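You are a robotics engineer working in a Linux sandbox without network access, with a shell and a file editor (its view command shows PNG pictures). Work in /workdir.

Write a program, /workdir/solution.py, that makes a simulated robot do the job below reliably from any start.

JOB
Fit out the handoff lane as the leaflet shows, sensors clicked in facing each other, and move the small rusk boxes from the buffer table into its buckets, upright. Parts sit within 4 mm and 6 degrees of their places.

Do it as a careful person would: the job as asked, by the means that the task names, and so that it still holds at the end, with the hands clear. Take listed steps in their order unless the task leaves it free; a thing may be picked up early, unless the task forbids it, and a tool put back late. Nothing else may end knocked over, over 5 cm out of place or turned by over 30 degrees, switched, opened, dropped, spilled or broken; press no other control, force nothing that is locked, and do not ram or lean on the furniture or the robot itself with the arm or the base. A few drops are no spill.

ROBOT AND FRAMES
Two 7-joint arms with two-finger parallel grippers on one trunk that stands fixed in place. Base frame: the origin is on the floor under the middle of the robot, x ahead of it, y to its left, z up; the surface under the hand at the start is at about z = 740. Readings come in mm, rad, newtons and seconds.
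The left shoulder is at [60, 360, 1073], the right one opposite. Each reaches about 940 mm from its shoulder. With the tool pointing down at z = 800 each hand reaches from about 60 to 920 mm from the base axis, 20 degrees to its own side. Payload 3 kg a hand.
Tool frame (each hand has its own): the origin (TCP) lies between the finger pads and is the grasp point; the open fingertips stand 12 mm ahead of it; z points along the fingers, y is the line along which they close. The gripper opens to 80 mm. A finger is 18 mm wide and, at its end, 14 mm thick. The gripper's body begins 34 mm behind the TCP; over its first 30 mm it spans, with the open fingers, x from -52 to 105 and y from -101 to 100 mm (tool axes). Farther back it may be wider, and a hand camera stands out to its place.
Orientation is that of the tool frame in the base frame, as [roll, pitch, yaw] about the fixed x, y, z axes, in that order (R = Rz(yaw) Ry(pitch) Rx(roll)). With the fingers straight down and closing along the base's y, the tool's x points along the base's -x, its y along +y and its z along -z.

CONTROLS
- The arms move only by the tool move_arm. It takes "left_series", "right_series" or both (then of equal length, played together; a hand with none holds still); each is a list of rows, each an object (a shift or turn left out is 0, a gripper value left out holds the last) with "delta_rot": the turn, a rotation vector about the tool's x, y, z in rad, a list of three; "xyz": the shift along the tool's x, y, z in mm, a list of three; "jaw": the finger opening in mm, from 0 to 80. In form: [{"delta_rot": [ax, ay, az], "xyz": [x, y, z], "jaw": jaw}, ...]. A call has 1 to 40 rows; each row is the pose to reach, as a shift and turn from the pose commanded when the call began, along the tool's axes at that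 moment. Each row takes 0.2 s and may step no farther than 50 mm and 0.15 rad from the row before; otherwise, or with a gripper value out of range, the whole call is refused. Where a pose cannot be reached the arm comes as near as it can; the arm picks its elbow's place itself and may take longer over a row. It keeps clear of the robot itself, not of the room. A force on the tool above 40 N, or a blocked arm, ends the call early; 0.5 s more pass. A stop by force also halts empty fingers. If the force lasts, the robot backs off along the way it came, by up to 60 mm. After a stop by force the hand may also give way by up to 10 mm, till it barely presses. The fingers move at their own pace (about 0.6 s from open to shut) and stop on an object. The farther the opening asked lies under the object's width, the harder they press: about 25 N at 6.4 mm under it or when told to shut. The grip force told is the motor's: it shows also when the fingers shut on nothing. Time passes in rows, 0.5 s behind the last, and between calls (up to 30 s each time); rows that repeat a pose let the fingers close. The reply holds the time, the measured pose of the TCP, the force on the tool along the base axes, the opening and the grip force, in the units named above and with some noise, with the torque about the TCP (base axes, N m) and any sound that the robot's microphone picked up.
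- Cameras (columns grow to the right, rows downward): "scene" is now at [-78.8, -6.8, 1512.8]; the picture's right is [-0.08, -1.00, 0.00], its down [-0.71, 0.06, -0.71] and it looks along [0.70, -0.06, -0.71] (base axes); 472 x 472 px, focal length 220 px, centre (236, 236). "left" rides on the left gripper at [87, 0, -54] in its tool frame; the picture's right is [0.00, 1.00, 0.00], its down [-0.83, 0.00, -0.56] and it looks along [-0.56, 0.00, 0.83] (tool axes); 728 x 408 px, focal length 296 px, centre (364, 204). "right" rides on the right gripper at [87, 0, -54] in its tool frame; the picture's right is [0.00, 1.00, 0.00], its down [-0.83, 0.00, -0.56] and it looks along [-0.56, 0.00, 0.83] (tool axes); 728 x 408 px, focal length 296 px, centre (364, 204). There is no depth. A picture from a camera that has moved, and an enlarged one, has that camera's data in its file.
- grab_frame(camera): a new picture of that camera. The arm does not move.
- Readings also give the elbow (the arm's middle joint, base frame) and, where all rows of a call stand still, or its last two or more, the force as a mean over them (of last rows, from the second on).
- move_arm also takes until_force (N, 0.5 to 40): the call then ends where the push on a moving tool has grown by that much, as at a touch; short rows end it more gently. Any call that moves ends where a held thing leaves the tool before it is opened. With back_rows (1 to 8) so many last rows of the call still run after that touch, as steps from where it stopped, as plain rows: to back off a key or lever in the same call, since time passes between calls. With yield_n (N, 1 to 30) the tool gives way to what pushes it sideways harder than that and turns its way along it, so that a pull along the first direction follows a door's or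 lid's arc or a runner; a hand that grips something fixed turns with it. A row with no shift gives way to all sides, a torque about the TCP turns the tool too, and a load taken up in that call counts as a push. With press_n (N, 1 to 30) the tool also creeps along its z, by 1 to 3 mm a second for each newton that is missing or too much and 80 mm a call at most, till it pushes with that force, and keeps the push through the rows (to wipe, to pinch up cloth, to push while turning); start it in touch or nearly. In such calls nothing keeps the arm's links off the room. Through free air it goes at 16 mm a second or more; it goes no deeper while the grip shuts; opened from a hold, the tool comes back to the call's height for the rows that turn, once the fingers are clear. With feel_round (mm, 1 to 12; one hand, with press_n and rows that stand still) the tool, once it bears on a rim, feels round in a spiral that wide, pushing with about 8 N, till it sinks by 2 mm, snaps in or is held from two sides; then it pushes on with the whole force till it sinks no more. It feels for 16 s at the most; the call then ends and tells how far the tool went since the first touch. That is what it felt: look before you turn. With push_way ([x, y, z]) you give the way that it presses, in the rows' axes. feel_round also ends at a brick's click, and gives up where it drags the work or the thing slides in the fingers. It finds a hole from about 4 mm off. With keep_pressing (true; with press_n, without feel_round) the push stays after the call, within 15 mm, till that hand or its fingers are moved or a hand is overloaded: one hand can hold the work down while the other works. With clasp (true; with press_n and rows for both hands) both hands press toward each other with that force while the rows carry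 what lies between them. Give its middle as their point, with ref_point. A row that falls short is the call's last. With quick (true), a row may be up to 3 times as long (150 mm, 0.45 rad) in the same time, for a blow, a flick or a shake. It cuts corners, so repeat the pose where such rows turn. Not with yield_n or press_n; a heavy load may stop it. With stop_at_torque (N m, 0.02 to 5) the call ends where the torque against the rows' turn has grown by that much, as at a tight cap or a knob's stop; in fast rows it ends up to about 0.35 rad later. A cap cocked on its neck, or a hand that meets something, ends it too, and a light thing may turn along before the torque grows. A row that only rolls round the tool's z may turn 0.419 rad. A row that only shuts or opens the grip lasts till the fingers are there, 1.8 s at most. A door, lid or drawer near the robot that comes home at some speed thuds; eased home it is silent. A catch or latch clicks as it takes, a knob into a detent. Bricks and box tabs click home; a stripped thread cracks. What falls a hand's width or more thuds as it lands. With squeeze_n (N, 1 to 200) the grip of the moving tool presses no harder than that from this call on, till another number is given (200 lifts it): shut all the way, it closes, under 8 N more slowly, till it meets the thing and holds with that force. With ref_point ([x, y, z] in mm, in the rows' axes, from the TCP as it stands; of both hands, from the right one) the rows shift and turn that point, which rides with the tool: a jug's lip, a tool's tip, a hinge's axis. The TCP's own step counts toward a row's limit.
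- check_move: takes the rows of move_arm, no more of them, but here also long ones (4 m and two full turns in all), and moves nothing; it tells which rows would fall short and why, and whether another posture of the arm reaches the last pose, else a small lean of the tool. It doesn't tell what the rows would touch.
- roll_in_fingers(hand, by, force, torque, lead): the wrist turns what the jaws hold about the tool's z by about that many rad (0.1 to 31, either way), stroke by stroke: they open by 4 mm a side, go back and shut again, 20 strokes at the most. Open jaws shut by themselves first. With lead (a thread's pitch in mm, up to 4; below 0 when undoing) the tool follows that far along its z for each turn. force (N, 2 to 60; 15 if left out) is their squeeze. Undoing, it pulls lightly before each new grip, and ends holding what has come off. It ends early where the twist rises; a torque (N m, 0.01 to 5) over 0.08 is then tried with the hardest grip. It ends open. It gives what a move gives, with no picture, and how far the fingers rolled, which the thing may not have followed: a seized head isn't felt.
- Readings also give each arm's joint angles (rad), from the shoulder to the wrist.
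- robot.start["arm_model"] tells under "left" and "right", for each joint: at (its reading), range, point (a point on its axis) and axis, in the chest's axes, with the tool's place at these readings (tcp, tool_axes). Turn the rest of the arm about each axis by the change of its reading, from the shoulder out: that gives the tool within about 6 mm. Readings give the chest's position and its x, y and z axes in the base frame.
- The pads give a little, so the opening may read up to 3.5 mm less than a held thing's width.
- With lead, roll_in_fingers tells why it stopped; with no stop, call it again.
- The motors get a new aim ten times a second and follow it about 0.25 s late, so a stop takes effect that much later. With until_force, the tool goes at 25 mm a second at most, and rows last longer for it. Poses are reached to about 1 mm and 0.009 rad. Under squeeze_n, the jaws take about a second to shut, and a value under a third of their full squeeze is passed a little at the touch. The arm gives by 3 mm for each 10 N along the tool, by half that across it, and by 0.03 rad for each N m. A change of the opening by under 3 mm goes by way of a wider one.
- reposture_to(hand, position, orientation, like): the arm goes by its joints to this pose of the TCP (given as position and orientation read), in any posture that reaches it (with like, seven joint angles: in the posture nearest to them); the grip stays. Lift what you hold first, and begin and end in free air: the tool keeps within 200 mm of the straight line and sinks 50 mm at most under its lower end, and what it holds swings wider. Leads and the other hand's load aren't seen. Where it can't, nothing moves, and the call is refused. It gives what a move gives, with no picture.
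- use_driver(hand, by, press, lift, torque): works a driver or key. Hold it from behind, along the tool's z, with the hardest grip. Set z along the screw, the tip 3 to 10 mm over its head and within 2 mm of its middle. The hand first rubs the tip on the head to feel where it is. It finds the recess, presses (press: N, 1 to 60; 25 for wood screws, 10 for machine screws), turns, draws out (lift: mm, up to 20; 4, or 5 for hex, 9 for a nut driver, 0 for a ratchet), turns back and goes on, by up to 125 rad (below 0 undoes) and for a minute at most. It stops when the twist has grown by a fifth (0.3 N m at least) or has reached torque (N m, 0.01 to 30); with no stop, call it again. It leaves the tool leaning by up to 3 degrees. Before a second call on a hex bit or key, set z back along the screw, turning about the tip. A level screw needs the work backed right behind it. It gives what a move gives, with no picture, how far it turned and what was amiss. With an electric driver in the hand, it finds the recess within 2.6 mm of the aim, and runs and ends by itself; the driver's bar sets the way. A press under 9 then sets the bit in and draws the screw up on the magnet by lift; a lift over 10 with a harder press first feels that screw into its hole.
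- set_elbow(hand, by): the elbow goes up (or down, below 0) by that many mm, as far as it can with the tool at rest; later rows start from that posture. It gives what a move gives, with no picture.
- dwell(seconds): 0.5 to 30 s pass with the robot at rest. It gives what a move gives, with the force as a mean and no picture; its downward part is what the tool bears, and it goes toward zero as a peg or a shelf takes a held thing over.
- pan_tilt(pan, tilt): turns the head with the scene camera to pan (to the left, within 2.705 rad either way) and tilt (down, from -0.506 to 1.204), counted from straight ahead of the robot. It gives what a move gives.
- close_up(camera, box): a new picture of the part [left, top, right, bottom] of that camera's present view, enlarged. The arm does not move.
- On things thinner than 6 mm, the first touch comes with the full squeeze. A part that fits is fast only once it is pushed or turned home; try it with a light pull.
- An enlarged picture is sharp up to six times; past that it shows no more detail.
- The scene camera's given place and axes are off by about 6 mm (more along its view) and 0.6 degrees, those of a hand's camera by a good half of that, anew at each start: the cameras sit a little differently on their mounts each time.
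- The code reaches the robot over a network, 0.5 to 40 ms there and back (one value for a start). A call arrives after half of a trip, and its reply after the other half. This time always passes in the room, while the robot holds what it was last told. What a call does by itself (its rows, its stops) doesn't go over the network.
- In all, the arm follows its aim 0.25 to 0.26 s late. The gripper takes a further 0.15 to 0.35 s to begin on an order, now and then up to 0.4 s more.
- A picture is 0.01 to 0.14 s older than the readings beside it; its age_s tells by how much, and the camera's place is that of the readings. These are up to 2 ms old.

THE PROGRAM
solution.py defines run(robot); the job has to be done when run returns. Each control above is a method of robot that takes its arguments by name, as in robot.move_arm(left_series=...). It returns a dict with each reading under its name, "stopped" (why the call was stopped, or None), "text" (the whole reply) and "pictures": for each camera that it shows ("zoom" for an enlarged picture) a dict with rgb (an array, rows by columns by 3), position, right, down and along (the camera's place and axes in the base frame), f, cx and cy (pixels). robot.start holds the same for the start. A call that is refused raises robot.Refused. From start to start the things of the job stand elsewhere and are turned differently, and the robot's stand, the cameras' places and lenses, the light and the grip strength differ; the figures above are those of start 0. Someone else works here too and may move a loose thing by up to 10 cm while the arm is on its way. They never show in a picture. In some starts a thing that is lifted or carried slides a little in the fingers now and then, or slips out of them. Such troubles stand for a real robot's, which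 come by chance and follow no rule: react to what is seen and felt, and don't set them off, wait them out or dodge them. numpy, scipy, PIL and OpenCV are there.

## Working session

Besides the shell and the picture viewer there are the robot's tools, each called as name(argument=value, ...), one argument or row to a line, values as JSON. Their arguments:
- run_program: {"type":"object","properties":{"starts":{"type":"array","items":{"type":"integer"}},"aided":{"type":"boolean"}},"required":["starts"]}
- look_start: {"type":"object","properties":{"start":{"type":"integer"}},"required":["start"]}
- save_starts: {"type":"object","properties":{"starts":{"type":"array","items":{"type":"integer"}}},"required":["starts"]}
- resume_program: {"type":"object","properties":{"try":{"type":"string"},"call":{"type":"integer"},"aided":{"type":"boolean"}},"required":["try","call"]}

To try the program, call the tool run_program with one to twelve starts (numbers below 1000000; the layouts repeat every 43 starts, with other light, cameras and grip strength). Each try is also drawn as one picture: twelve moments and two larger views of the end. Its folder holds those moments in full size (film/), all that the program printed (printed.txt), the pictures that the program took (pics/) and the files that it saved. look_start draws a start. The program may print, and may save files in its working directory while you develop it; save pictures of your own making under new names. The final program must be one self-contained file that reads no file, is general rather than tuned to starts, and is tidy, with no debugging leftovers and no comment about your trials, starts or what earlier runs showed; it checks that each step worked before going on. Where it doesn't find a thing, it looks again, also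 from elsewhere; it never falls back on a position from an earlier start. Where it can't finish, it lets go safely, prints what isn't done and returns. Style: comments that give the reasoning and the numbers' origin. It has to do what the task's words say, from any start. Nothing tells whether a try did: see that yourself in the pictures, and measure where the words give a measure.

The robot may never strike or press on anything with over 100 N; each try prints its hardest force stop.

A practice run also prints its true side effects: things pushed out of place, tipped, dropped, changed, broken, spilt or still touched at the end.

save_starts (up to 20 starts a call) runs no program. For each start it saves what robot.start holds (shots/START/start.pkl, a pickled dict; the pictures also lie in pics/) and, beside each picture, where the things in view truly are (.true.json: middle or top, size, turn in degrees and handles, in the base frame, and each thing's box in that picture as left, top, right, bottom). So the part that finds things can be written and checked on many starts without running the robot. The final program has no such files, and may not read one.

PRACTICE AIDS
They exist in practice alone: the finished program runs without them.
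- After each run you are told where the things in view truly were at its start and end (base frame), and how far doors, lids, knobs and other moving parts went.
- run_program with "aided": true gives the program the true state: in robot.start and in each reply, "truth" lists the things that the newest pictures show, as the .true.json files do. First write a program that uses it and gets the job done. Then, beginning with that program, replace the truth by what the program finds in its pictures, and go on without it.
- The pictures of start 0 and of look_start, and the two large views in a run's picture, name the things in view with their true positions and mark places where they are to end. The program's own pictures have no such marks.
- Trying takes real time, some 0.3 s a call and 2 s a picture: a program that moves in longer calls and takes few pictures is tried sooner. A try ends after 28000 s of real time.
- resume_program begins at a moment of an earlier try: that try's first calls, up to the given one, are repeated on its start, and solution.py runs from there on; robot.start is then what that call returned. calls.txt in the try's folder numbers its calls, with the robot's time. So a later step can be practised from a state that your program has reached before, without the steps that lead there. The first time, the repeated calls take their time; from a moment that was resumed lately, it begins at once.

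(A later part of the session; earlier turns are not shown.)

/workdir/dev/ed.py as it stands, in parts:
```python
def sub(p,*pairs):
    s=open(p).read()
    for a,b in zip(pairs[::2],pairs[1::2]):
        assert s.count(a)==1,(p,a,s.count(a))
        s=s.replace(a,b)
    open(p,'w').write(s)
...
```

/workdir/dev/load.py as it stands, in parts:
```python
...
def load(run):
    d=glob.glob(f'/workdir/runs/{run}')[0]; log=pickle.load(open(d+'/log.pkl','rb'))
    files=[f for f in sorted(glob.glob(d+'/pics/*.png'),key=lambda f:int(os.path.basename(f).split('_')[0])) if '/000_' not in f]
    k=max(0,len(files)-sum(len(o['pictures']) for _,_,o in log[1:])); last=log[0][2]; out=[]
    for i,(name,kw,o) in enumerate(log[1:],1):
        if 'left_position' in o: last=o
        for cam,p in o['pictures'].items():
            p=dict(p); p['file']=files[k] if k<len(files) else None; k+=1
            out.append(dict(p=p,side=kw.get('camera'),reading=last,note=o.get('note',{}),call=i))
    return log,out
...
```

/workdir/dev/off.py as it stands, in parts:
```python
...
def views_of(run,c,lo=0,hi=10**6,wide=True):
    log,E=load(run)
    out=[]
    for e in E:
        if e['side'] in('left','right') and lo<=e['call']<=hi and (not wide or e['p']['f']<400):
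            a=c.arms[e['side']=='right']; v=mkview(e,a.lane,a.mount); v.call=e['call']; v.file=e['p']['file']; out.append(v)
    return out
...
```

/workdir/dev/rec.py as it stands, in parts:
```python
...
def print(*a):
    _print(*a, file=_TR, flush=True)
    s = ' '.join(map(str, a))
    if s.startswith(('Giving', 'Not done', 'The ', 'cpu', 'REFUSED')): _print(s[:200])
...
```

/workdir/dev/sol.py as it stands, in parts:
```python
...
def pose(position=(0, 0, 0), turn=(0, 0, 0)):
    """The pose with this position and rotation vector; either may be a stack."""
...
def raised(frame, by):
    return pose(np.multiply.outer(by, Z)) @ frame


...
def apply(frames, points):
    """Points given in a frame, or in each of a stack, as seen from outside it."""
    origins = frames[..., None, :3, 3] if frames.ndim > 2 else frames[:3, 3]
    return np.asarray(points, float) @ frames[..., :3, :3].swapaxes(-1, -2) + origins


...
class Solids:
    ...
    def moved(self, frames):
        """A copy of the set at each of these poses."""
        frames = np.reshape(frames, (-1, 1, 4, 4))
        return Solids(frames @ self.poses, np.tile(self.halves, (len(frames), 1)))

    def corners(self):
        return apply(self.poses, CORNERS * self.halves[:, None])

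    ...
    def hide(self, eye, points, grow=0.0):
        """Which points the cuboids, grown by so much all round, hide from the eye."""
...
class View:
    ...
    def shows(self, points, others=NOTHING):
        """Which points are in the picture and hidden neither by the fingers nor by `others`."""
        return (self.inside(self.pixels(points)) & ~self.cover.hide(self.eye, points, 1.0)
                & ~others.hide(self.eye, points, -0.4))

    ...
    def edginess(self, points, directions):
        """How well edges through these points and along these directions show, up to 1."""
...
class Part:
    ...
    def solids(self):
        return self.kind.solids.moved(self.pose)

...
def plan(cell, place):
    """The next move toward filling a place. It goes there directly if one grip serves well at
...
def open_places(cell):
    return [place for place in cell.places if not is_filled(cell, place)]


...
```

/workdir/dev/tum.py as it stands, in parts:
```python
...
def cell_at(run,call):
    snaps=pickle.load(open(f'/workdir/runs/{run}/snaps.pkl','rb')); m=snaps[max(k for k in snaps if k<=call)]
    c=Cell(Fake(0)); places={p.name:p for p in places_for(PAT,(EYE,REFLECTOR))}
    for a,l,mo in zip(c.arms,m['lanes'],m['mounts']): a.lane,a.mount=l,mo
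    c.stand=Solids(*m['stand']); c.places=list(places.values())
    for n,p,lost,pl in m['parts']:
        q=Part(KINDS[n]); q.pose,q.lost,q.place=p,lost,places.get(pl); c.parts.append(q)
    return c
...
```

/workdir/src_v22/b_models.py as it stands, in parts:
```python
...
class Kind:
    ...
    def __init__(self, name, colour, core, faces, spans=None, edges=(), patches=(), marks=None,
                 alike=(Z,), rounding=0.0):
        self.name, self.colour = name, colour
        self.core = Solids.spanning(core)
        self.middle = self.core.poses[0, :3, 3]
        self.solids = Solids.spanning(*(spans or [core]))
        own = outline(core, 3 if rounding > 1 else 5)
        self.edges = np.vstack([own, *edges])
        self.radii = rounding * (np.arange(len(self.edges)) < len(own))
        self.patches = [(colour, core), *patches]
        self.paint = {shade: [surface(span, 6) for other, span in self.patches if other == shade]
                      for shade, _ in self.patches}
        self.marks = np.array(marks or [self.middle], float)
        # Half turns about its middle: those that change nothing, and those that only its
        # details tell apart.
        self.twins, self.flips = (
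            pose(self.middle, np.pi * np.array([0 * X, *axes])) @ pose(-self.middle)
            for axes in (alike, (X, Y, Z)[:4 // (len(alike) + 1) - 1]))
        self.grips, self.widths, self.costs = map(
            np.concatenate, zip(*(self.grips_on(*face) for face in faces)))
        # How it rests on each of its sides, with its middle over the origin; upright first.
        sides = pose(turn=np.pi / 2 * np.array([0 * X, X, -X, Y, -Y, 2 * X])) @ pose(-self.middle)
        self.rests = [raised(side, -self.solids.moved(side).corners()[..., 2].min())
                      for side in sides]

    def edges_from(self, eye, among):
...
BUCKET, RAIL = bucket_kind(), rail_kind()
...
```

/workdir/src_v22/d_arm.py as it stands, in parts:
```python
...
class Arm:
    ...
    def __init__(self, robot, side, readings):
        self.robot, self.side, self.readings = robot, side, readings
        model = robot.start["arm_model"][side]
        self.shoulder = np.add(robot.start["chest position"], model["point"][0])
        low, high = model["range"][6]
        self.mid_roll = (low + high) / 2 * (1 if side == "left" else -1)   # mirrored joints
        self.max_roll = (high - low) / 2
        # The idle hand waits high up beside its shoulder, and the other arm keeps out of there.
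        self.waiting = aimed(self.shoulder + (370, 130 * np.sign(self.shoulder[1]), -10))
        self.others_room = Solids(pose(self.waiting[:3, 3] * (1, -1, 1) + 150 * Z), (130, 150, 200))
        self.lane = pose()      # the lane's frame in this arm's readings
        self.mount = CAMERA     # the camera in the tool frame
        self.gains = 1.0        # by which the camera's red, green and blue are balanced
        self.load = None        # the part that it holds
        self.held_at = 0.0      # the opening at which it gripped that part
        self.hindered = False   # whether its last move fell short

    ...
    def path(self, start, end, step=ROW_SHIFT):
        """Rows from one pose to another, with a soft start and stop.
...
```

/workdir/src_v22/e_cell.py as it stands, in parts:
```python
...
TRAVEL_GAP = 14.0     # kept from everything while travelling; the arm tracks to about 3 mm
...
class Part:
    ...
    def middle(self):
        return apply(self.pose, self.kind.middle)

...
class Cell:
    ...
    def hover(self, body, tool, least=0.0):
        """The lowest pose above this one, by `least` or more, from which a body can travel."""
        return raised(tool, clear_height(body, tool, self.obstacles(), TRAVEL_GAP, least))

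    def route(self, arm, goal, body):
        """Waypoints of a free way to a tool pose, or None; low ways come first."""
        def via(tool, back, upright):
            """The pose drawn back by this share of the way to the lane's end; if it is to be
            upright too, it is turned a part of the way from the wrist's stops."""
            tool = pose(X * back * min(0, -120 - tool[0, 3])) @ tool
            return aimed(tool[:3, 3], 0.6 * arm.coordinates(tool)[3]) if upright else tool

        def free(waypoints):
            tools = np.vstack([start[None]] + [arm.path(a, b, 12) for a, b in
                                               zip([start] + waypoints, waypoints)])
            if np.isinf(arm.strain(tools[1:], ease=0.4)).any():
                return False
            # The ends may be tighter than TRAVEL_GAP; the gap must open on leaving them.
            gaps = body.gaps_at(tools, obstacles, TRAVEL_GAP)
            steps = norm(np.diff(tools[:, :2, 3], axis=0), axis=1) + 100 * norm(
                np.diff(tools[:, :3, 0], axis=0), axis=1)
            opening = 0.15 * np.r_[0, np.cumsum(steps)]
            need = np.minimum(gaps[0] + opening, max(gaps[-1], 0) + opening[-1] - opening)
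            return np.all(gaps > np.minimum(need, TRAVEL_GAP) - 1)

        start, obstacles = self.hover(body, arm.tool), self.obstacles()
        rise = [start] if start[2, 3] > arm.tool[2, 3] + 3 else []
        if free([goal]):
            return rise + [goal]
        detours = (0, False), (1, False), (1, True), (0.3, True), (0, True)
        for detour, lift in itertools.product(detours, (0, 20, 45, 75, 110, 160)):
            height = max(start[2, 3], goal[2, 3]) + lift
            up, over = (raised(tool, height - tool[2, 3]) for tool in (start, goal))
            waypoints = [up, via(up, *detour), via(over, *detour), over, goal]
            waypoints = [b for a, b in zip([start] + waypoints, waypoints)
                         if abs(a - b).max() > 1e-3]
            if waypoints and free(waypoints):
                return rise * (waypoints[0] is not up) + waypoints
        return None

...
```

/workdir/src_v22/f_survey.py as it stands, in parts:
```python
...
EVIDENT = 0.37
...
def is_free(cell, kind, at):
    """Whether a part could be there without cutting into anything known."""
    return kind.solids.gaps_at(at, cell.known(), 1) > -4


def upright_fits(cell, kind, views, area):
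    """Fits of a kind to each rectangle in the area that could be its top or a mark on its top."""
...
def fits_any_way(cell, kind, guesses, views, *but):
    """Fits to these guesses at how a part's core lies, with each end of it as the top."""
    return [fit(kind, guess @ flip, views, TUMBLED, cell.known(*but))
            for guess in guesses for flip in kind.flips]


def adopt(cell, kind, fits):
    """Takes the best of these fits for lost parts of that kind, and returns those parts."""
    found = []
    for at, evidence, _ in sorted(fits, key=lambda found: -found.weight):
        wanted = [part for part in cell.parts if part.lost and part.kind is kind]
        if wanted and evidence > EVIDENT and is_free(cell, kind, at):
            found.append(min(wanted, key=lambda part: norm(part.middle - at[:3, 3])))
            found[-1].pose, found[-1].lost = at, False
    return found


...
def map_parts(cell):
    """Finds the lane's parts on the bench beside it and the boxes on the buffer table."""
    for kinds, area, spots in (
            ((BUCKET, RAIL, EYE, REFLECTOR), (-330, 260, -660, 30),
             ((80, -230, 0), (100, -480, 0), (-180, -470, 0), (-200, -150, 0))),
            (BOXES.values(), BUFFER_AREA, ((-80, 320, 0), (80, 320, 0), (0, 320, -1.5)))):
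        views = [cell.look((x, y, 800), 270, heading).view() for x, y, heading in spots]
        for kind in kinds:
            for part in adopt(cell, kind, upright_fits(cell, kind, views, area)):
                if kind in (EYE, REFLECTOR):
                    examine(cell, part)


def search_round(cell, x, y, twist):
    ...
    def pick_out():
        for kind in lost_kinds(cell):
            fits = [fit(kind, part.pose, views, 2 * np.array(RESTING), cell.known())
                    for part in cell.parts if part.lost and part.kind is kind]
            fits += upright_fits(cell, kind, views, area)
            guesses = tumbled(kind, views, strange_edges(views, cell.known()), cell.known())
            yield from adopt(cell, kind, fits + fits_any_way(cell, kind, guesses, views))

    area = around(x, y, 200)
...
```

View /tmp/m1.png

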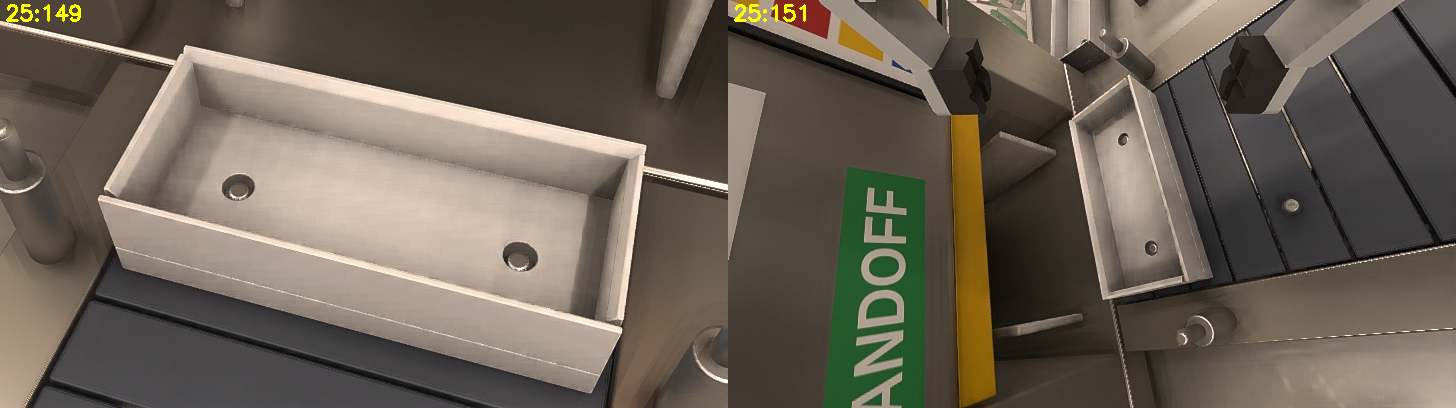

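```bash
cd /workdir && cat dev/load.py | head -40 && cat > dev/t22.py <<'EOF'
from tum import *
import re
from multiprocessing import Pool
def through(c,kind,at,views,but):
    body,shares,known=kind.solids.moved(at),[],c.known(but)
    for other in c.parts:
        if not other.lost and other is not but:
            points=apply(other.pose,other.kind.edges[:,0]); along=other.kind.edges[:,1]@other.pose[:3,:3].T
            for v in views:
                behind=v.shows(points,known)&body.hide(v.eye,points,-1.5)
                if behind.any(): shares+=list(v.edginess(points[behind][None],along[behind][None])[0])
    return len(shares),np.mean(shares) if shares else 0
def one(run):
    out=[]
    try:
        snaps=pickle.load(open(f'/workdir/runs/{run}/snaps.pkl','rb'))
    except Exception: return out
    t=open(f'/workdir/runs/{run}/trace.txt').read().split('\n'); start=None
    for l in t:
        m=re.match(r'\[(\d+)\] \?\? search',l)
        if m: start=int(m[1])
        m=re.match(r'\s+\[(\d+)\] \?\? (.*) at \[(.*?)\]',l)
        if m:
            end=int(m[1]); c=cell_at(run,end); mid=np.array(m[3].split(),float)
            p=min((p for p in c.parts if p.kind.name==m[2]),key=lambda p:norm(p.middle-mid))
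            V=views_of(run,c,start+1,end)[:5]
            if len(V)<5: continue
            n,s=through(c,p.kind,p.pose,V,p)
            if n>5: out.append('%s %d %s %s n %d s %.2f'%(run,end,m[2],mid,n,s))
    return out
runs=[r for r in sorted(os.listdir('/workdir/runs')) if r[:3]>='024']
with Pool(4) as P:
    for o in P.imap(one,runs):
        for l in o: print(l,flush=True)
EOF
cd dev; nproc; timeout 550 python t22.py
```

```text
import sys,time,pickle,glob,json,os; sys.path.insert(0,'/workdir/dev')
from sol import *
np.set_printoptions(suppress=True,precision=2,linewidth=200)
def load(run):
    d=glob.glob(f'/workdir/runs/{run}')[0]; log=pickle.load(open(d+'/log.pkl','rb'))
    files=[f for f in sorted(glob.glob(d+'/pics/*.png'),key=lambda f:int(os.path.basename(f).split('_')[0])) if '/000_' not in f]
    k=max(0,len(files)-sum(len(o['pictures']) for _,_,o in log[1:])); last=log[0][2]; out=[]
    for i,(name,kw,o) in enumerate(log[1:],1):
        if 'left_position' in o: last=o
        for cam,p in o['pictures'].items():
            p=dict(p); p['file']=files[k] if k<len(files) else None; k+=1
            out.append(dict(p=p,side=kw.get('camera'),reading=last,note=o.get('note',{}),call=i))
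    return log,out
def tool_of(r,side): return pose(r[side+'_position'],Rotation.from_euler('xyz',r[side+'_orientation']).as_rotvec())
def mkview(e,lane,mount=CAMERA):
    p=e['p']
    if 'rgb' not in p: p['rgb']=cv2.imread(p['file'])[...,::-1].copy()
    tool=inv(lane)@tool_of(e['reading'],e['side'])
    v=View(p,tool@mount,fingers(e['reading'][e['side']+'_grip_width']).moved(tool)); v.tool=tool; return v
def draw(v,pts,col=(0,255,0),im=None,k=1,r=1):
    if im is None: im=cv2.resize(v.rgb[...,::-1].astype(np.uint8),None,fx=k,fy=k,interpolation=cv2.INTER_CUBIC)
    for u in (v.pixels(pts)+0.5)*k-0.5:
        if np.all(abs(u)<5000): cv2.circle(im,(int(u[0]*16),int(u[1]*16)),int(16*r),col,-1,cv2.LINE_AA,4)
    return im
def grid(ims,cols,sc=1,out='/tmp/m1.png'):
    ims=[cv2.resize(i,None,fx=sc,fy=sc,interpolation=cv2.INTER_AREA if sc<1 else cv2.INTER_CUBIC) for i in ims]
    H=max(i.shape[0] for i in ims);W=max(i.shape[1] for i in ims)
    M=np.zeros((-(-len(ims)//cols)*H,cols*W,3),np.uint8)
    for k,i in enumerate(ims): M[k//cols*H:k//cols*H+i.shape[0],k%cols*W:k%cols*W+i.shape[1]]=i
    cv2.imwrite(out,M)
def truth(start):
    out={}
    for f in glob.glob(f'/workdir/shots/{start}/pics/*.true.json'):
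        for t in json.load(open(f))['things']: out[tuple(t['centre'])]=t
    return list(out.values())
def calib(E):
    e=E[0]; lane=e['note']['lane']; v=mkview(e,lane)
    c=[rectangles([v],(x-40,x+40,y-40,y+40),SOCKET_Z,(17,10.8),'black',1,3) for x,y in SOCKETS]
    a,b=c[0][0][1][:3,3],c[1][0][1][:3,3]
    lane=lane@pose((a+b)/2,Z*np.arctan2(b[0]-a[0],a[1]-b[1]))@pose((-SOCKET_X,0,-SOCKET_Z))
2
024_start172 129 bucket [ -9. -43. 801.] n 28 s 0.46
024_start172 203 bucket [-31. -50. 804.] n 140 s 0.34
024_start172 267 rail [-13.  -5. 824.] n 456 s 0.05
024_start172 725 red box [ 39.  82. 872.] n 461 s 0.16
024_start172 759 red box [ 39.  40. 829.] n 358 s 0.15
024_start172 795 red box [ 39.  42. 828.] n 357 s 0.14
024_start173 145 bucket [-24.  -6. 808.] n 99 s 0.90
024_start173 566 reflector [-115. -121.  829.] n 14 s 0.11
024_start173 608 yellow box [ -2. 393. 818.] n 76 s 0.14
024_start174 506 blue box [-34.  93. 872.] n 200 s 0.29
024_start174 547 red box [-10. 233. 817.] n 58 s 0.11
024_start175 238 rail [  2.  71. 818.] n 420 s 0.29
024_start175 804 blue box [ 39. -39. 828.] n 50 s 0.14
024_start175 804 red box [ 38.  42. 829.] n 51 s 0.28
024_start178 515 blue box [-129.  285.  818.] n 33 s 0.39
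024_start180 126 bucket [ -30. -233.  790.] n 466 s 0.15
024_start180 318 eye [-36.   6. 802.] n 34 s 0.26
024_start180 393 eye [-36.   7. 802.] n 33 s 0.34
024_start180 408 eye [-36.   6. 801.] n 38 s 0.31
024_start180 422 eye [-36.   6. 801.] n 38 s 0.40
024_start180 436 eye [-36.   7. 801.] n 32 s 0.31
024_start180 450 eye [-36.   6. 801.] n 41 s 0.34
024_start181 98 bucket [ -27. -210.  756.] n 11 s 0.42
024_start181 144 bucket [ -7. -62. 796.] n 99 s 0.11
024_start181 270 rail [ -48. -119.  801.] n 30 s 0.14
024_start181 318 eye [-125.   49.  818.] n 134 s 0.20
024_start181 552 red box [ 26. 292. 818.] n 34 s 0.24
024_start182 338 yellow box [ 43. -15. 822.] n 446 s 0.27
024_start182 600 yellow box [-40.  42. 829.] n 384 s 0.21
024_start182 600 red box [-39. -41. 828.] n 386 s 0.16
030_start177 319 blue box [109. 386. 818.] n 29 s 0.23
031_start312 322 blue box [-118.  334.  818.] n 91 s 0.09
031_start352 292 yellow box [-59. 249. 818.] n 36 s 0.13
031_start389 345 red box [-97. 303. 818.] n 6 s 0.05
031_start397 384 red box [-27. -21. 835.] n 501 s 0.16
031_start473 322 blue box [-101.  277.  800.] n 58 s 0.22
035_start180 408 eye [-36.   6. 801.] n 38 s 0.32
035_start180 432 eye [-45.  -7. 801.] n 14 s 0.38
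036_start263 174 bucket [ 93.   0. 826.] n 945 s 0.81
036_start263 194 bucket [ 90.   0. 829.] n 949 s 0.84
036_start263 227 bucket [ -31. -212.  780.] n 83 s 0.09
036_start263 317 rail [ -57. -162.  789.] n 155 s 0.04
036_start349 314 rail [  -3. -252.  760.] n 8 s 0.10
036_start349 585 red box [-41. 271. 818.] n 32 s 0.03
036_start349 662 yellow box [-33. 290. 804.] n 16 s 0.26
036_start435 208 rail [ -0.  50. 822.] n 640 s 0.13
036_start435 288 rail [-176.   70.  808.] n 97 s 0.42
036_start435 891 blue box [-84. 225. 818.] n 7 s 0.04
036_start435 916 blue box [-107.  278.  818.] n 79 s 0.21
036_start516 127 bucket [ 53.  42. 803.] n 106 s 0.47
036_start516 337 yellow box [116.  13. 811.] n 343 s 0.15
036_start516 498 red box [-43.   4. 816.] n 283 s 0.30
036_start517 411 blue box [119. 270. 893.] n 194 s 0.19
036_start518 130 bucket [   3. -261.  789.] n 465 s 0.24
036_start518 390 yellow box [-17. 361. 818.] n 72 s 0.13
036_start518 541 red box [-22. 263. 818.] n 12 s 0.12
036_start518 751 yellow box [-39.  42. 829.] n 380 s 0.16
036_start518 751 red box [-39. -41. 829.] n 388 s 0.20
036_start522 101 bucket [-127. -254.  776.] n 280 s 0.14
036_start522 166 bucket [-17. -87. 799.] n 85 s 0.34
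036_start522 352 yellow box [ -7. 294. 893.] n 498 s 0.08
036_start522 432 blue box [ 46.  38. 830.] n 509 s 0.26
036_start522 566 red box [ 19.  43. 903.] n 839 s 0.16
036_start522 600 red box [ 37. 229. 817.] n 68 s 0.18
036_start523 161 bucket [  20. -158.  777.] n 7 s 0.03
036_start525 149 bucket [109.  -1. 827.] n 596 s 0.84
036_start525 173 bucket [107.  -1. 827.] n 433 s 0.72
036_start525 197 bucket [ 87.   1. 830.] n 813 s 0.82
036_start525 222 bucket [ 98.  -0. 842.] n 450 s 0.77
036_start525 246 bucket [ 98.  -1. 842.] n 532 s 0.76
036_start525 269 bucket [ 91.   0. 824.] n 811 s 0.82
036_start526 567 red box [ 38. -12. 884.] n 671 s 0.26
036_start526 632 red box [-101.  314.  818.] n 7 s 0.06
036_start527 581 eye [  36. -218.  752.] n 11 s 0.36
036_start527 734 rail [ -9. -60. 826.] n 318 s 0.07
036_start527 964 yellow box [ 74.  30. 851.] n 540 s 0.10
036_start527 1106 red box [ 35.  17. 884.] n 538 s 0.82
036_start527 1127 red box [ -2.  87. 871.] n 294 s 0.15
036_start527 1169 yellow box [-35. 377. 818.] n 14 s 0.13
036_start527 1271 red box [-117.  161.  814.] n 21 s 0.47
```

```bash
cd /workdir && python - <<'EOF'
import sys; sys.path.insert(0,'dev')
from ed import *
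sub('src/e_cell.py',
'''        def free(waypoints):
''','''        def free(waypoints, rate):
''',
'''            # The ends may be tighter than TRAVEL_GAP; the gap must open on leaving them.
''','''            # The ends may be tighter than TRAVEL_GAP; away from them the gap opens at this rate.
''',
"opening = 0.15 * np.r_","opening = rate * np.r_",
"if free([goal]):","if free([goal], 0.15):",
'''        for detour, lift in itertools.product(detours, (0, 20, 45, 75, 110, 160)):
''','''        lifts = 0, 20, 45, 75, 110, 160
        for rate, detour, lift in itertools.product((0.15, 0.03), detours, lifts):
''',
"if waypoints and free(waypoints):","if waypoints and free(waypoints, rate):",
'''"""Waypoints of a free way to a tool pose, or None; low ways come first."""''',
'''"""Waypoints of a free way to a tool pose, or None; roomy and low ways come first."""''')
sub('src/d_arm.py',"(370, 130 * np.sign","(370, 200 * np.sign","150 * Z), (130, 150, 200))","150 * Z), (130, 220, 200))")
sub('src/b_models.py',
'''        # How it rests on each of its sides, with its middle over the origin; upright first.
''','''        # How it rests on each of its sides, with its middle over the origin; upright first.
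        # A rail on end, with its middle 130 mm up, would topple.
''',
'''        self.rests = [raised(side, -self.solids.moved(side).corners()[..., 2].min())
                      for side in sides]
''','''        heights = [-self.solids.moved(side).corners()[..., 2].min() for side in sides]
        self.rests = [raised(side, height) for side, height in zip(sides, heights) if height < 100]
''')
sub('src/f_survey.py',
'''def adopt(cell, kind, fits):
''','''def is_seen_through(cell, body, views):
    """Whether known parts show behind a body; then it was only pieced together from their edges.
    Those behind a real part show by chance to 0.47 at most, those behind such a one to 0.7."""
    known, shares = cell.known(), []
    for part, view in itertools.product(cell.parts, views):
        points = apply(part.pose, part.kind.edges[:, 0])
        behind = body.hide(view.eye, points, -1.5)
        if not part.lost and behind.any():
            edginess = view.edginess(points[None], part.kind.edges[:, 1] @ part.pose[:3, :3].T)
            shares += list(edginess[0, behind & view.shows(points, known)])
    return len(shares) > 50 and np.mean(shares) > 0.6


def adopt(cell, kind, fits, views):
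''',
'''        if wanted and evidence > EVIDENT and is_free(cell, kind, at):
''','''        if (wanted and evidence > EVIDENT and is_free(cell, kind, at)
                and not is_seen_through(cell, kind.solids.moved(at), views)):
''',
"adopt(cell, kind, upright_fits(cell, kind, views, area)):","adopt(cell, kind, upright_fits(cell, kind, views, area), views):",
'''            yield from adopt(cell, kind, fits + fits_any_way(cell, kind, guesses, views))
''','''            fits += fits_any_way(cell, kind, guesses, views)
            yield from adopt(cell, kind, fits, views)
''')
EOF
python dev/build.py && cat > dev/t23.py <<'EOF'
from tum import *
c=cell_at('036_start525',149); p=[p for p in c.parts if p.kind is BUCKET and abs(p.middle[2]-827)<3][0]; p.lost=True
V=views_of('036_start525',c,135,149)[:5]; t0=time.time()
print(is_seen_through(c,p.solids,V),time.time()-t0)
run='036_start308'; log=pickle.load(open(f'/workdir/runs/{run}/log.pkl','rb')); c=cell_at(run,176)
for a in c.arms: a.shoulder=np.add(log[0][2]['chest position'],log[0][2]['arm_model'][a.side]['point'][0])
for k in range(177): c.left.readings.update(log[k][2])
m=plan(c,open_places(c)[0])
for k in range(183): c.left.readings.update(log[k][2])
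arm,part=m.arm,m.part; arm.load=part; part.in_hand=inv(m.grip); t0=time.time()
r=c.route(arm,c.hover(arm.body(),raised(m.goal,20)@m.grip),arm.body()); print([w[:3,3].round() for w in r],time.time()-t0)
EOF
cd dev && python t23.py; cd ..; python dev/build.py dev/rec.py dev/x4.py
```

```text
True 0.13817811012268066
[array([ 135., -301.,  894.]), array([-120., -301.,  894.]), array([-126.,  -63.,  894.]), array([-126.,  -63.,  848.])] 0.15983271598815918
```

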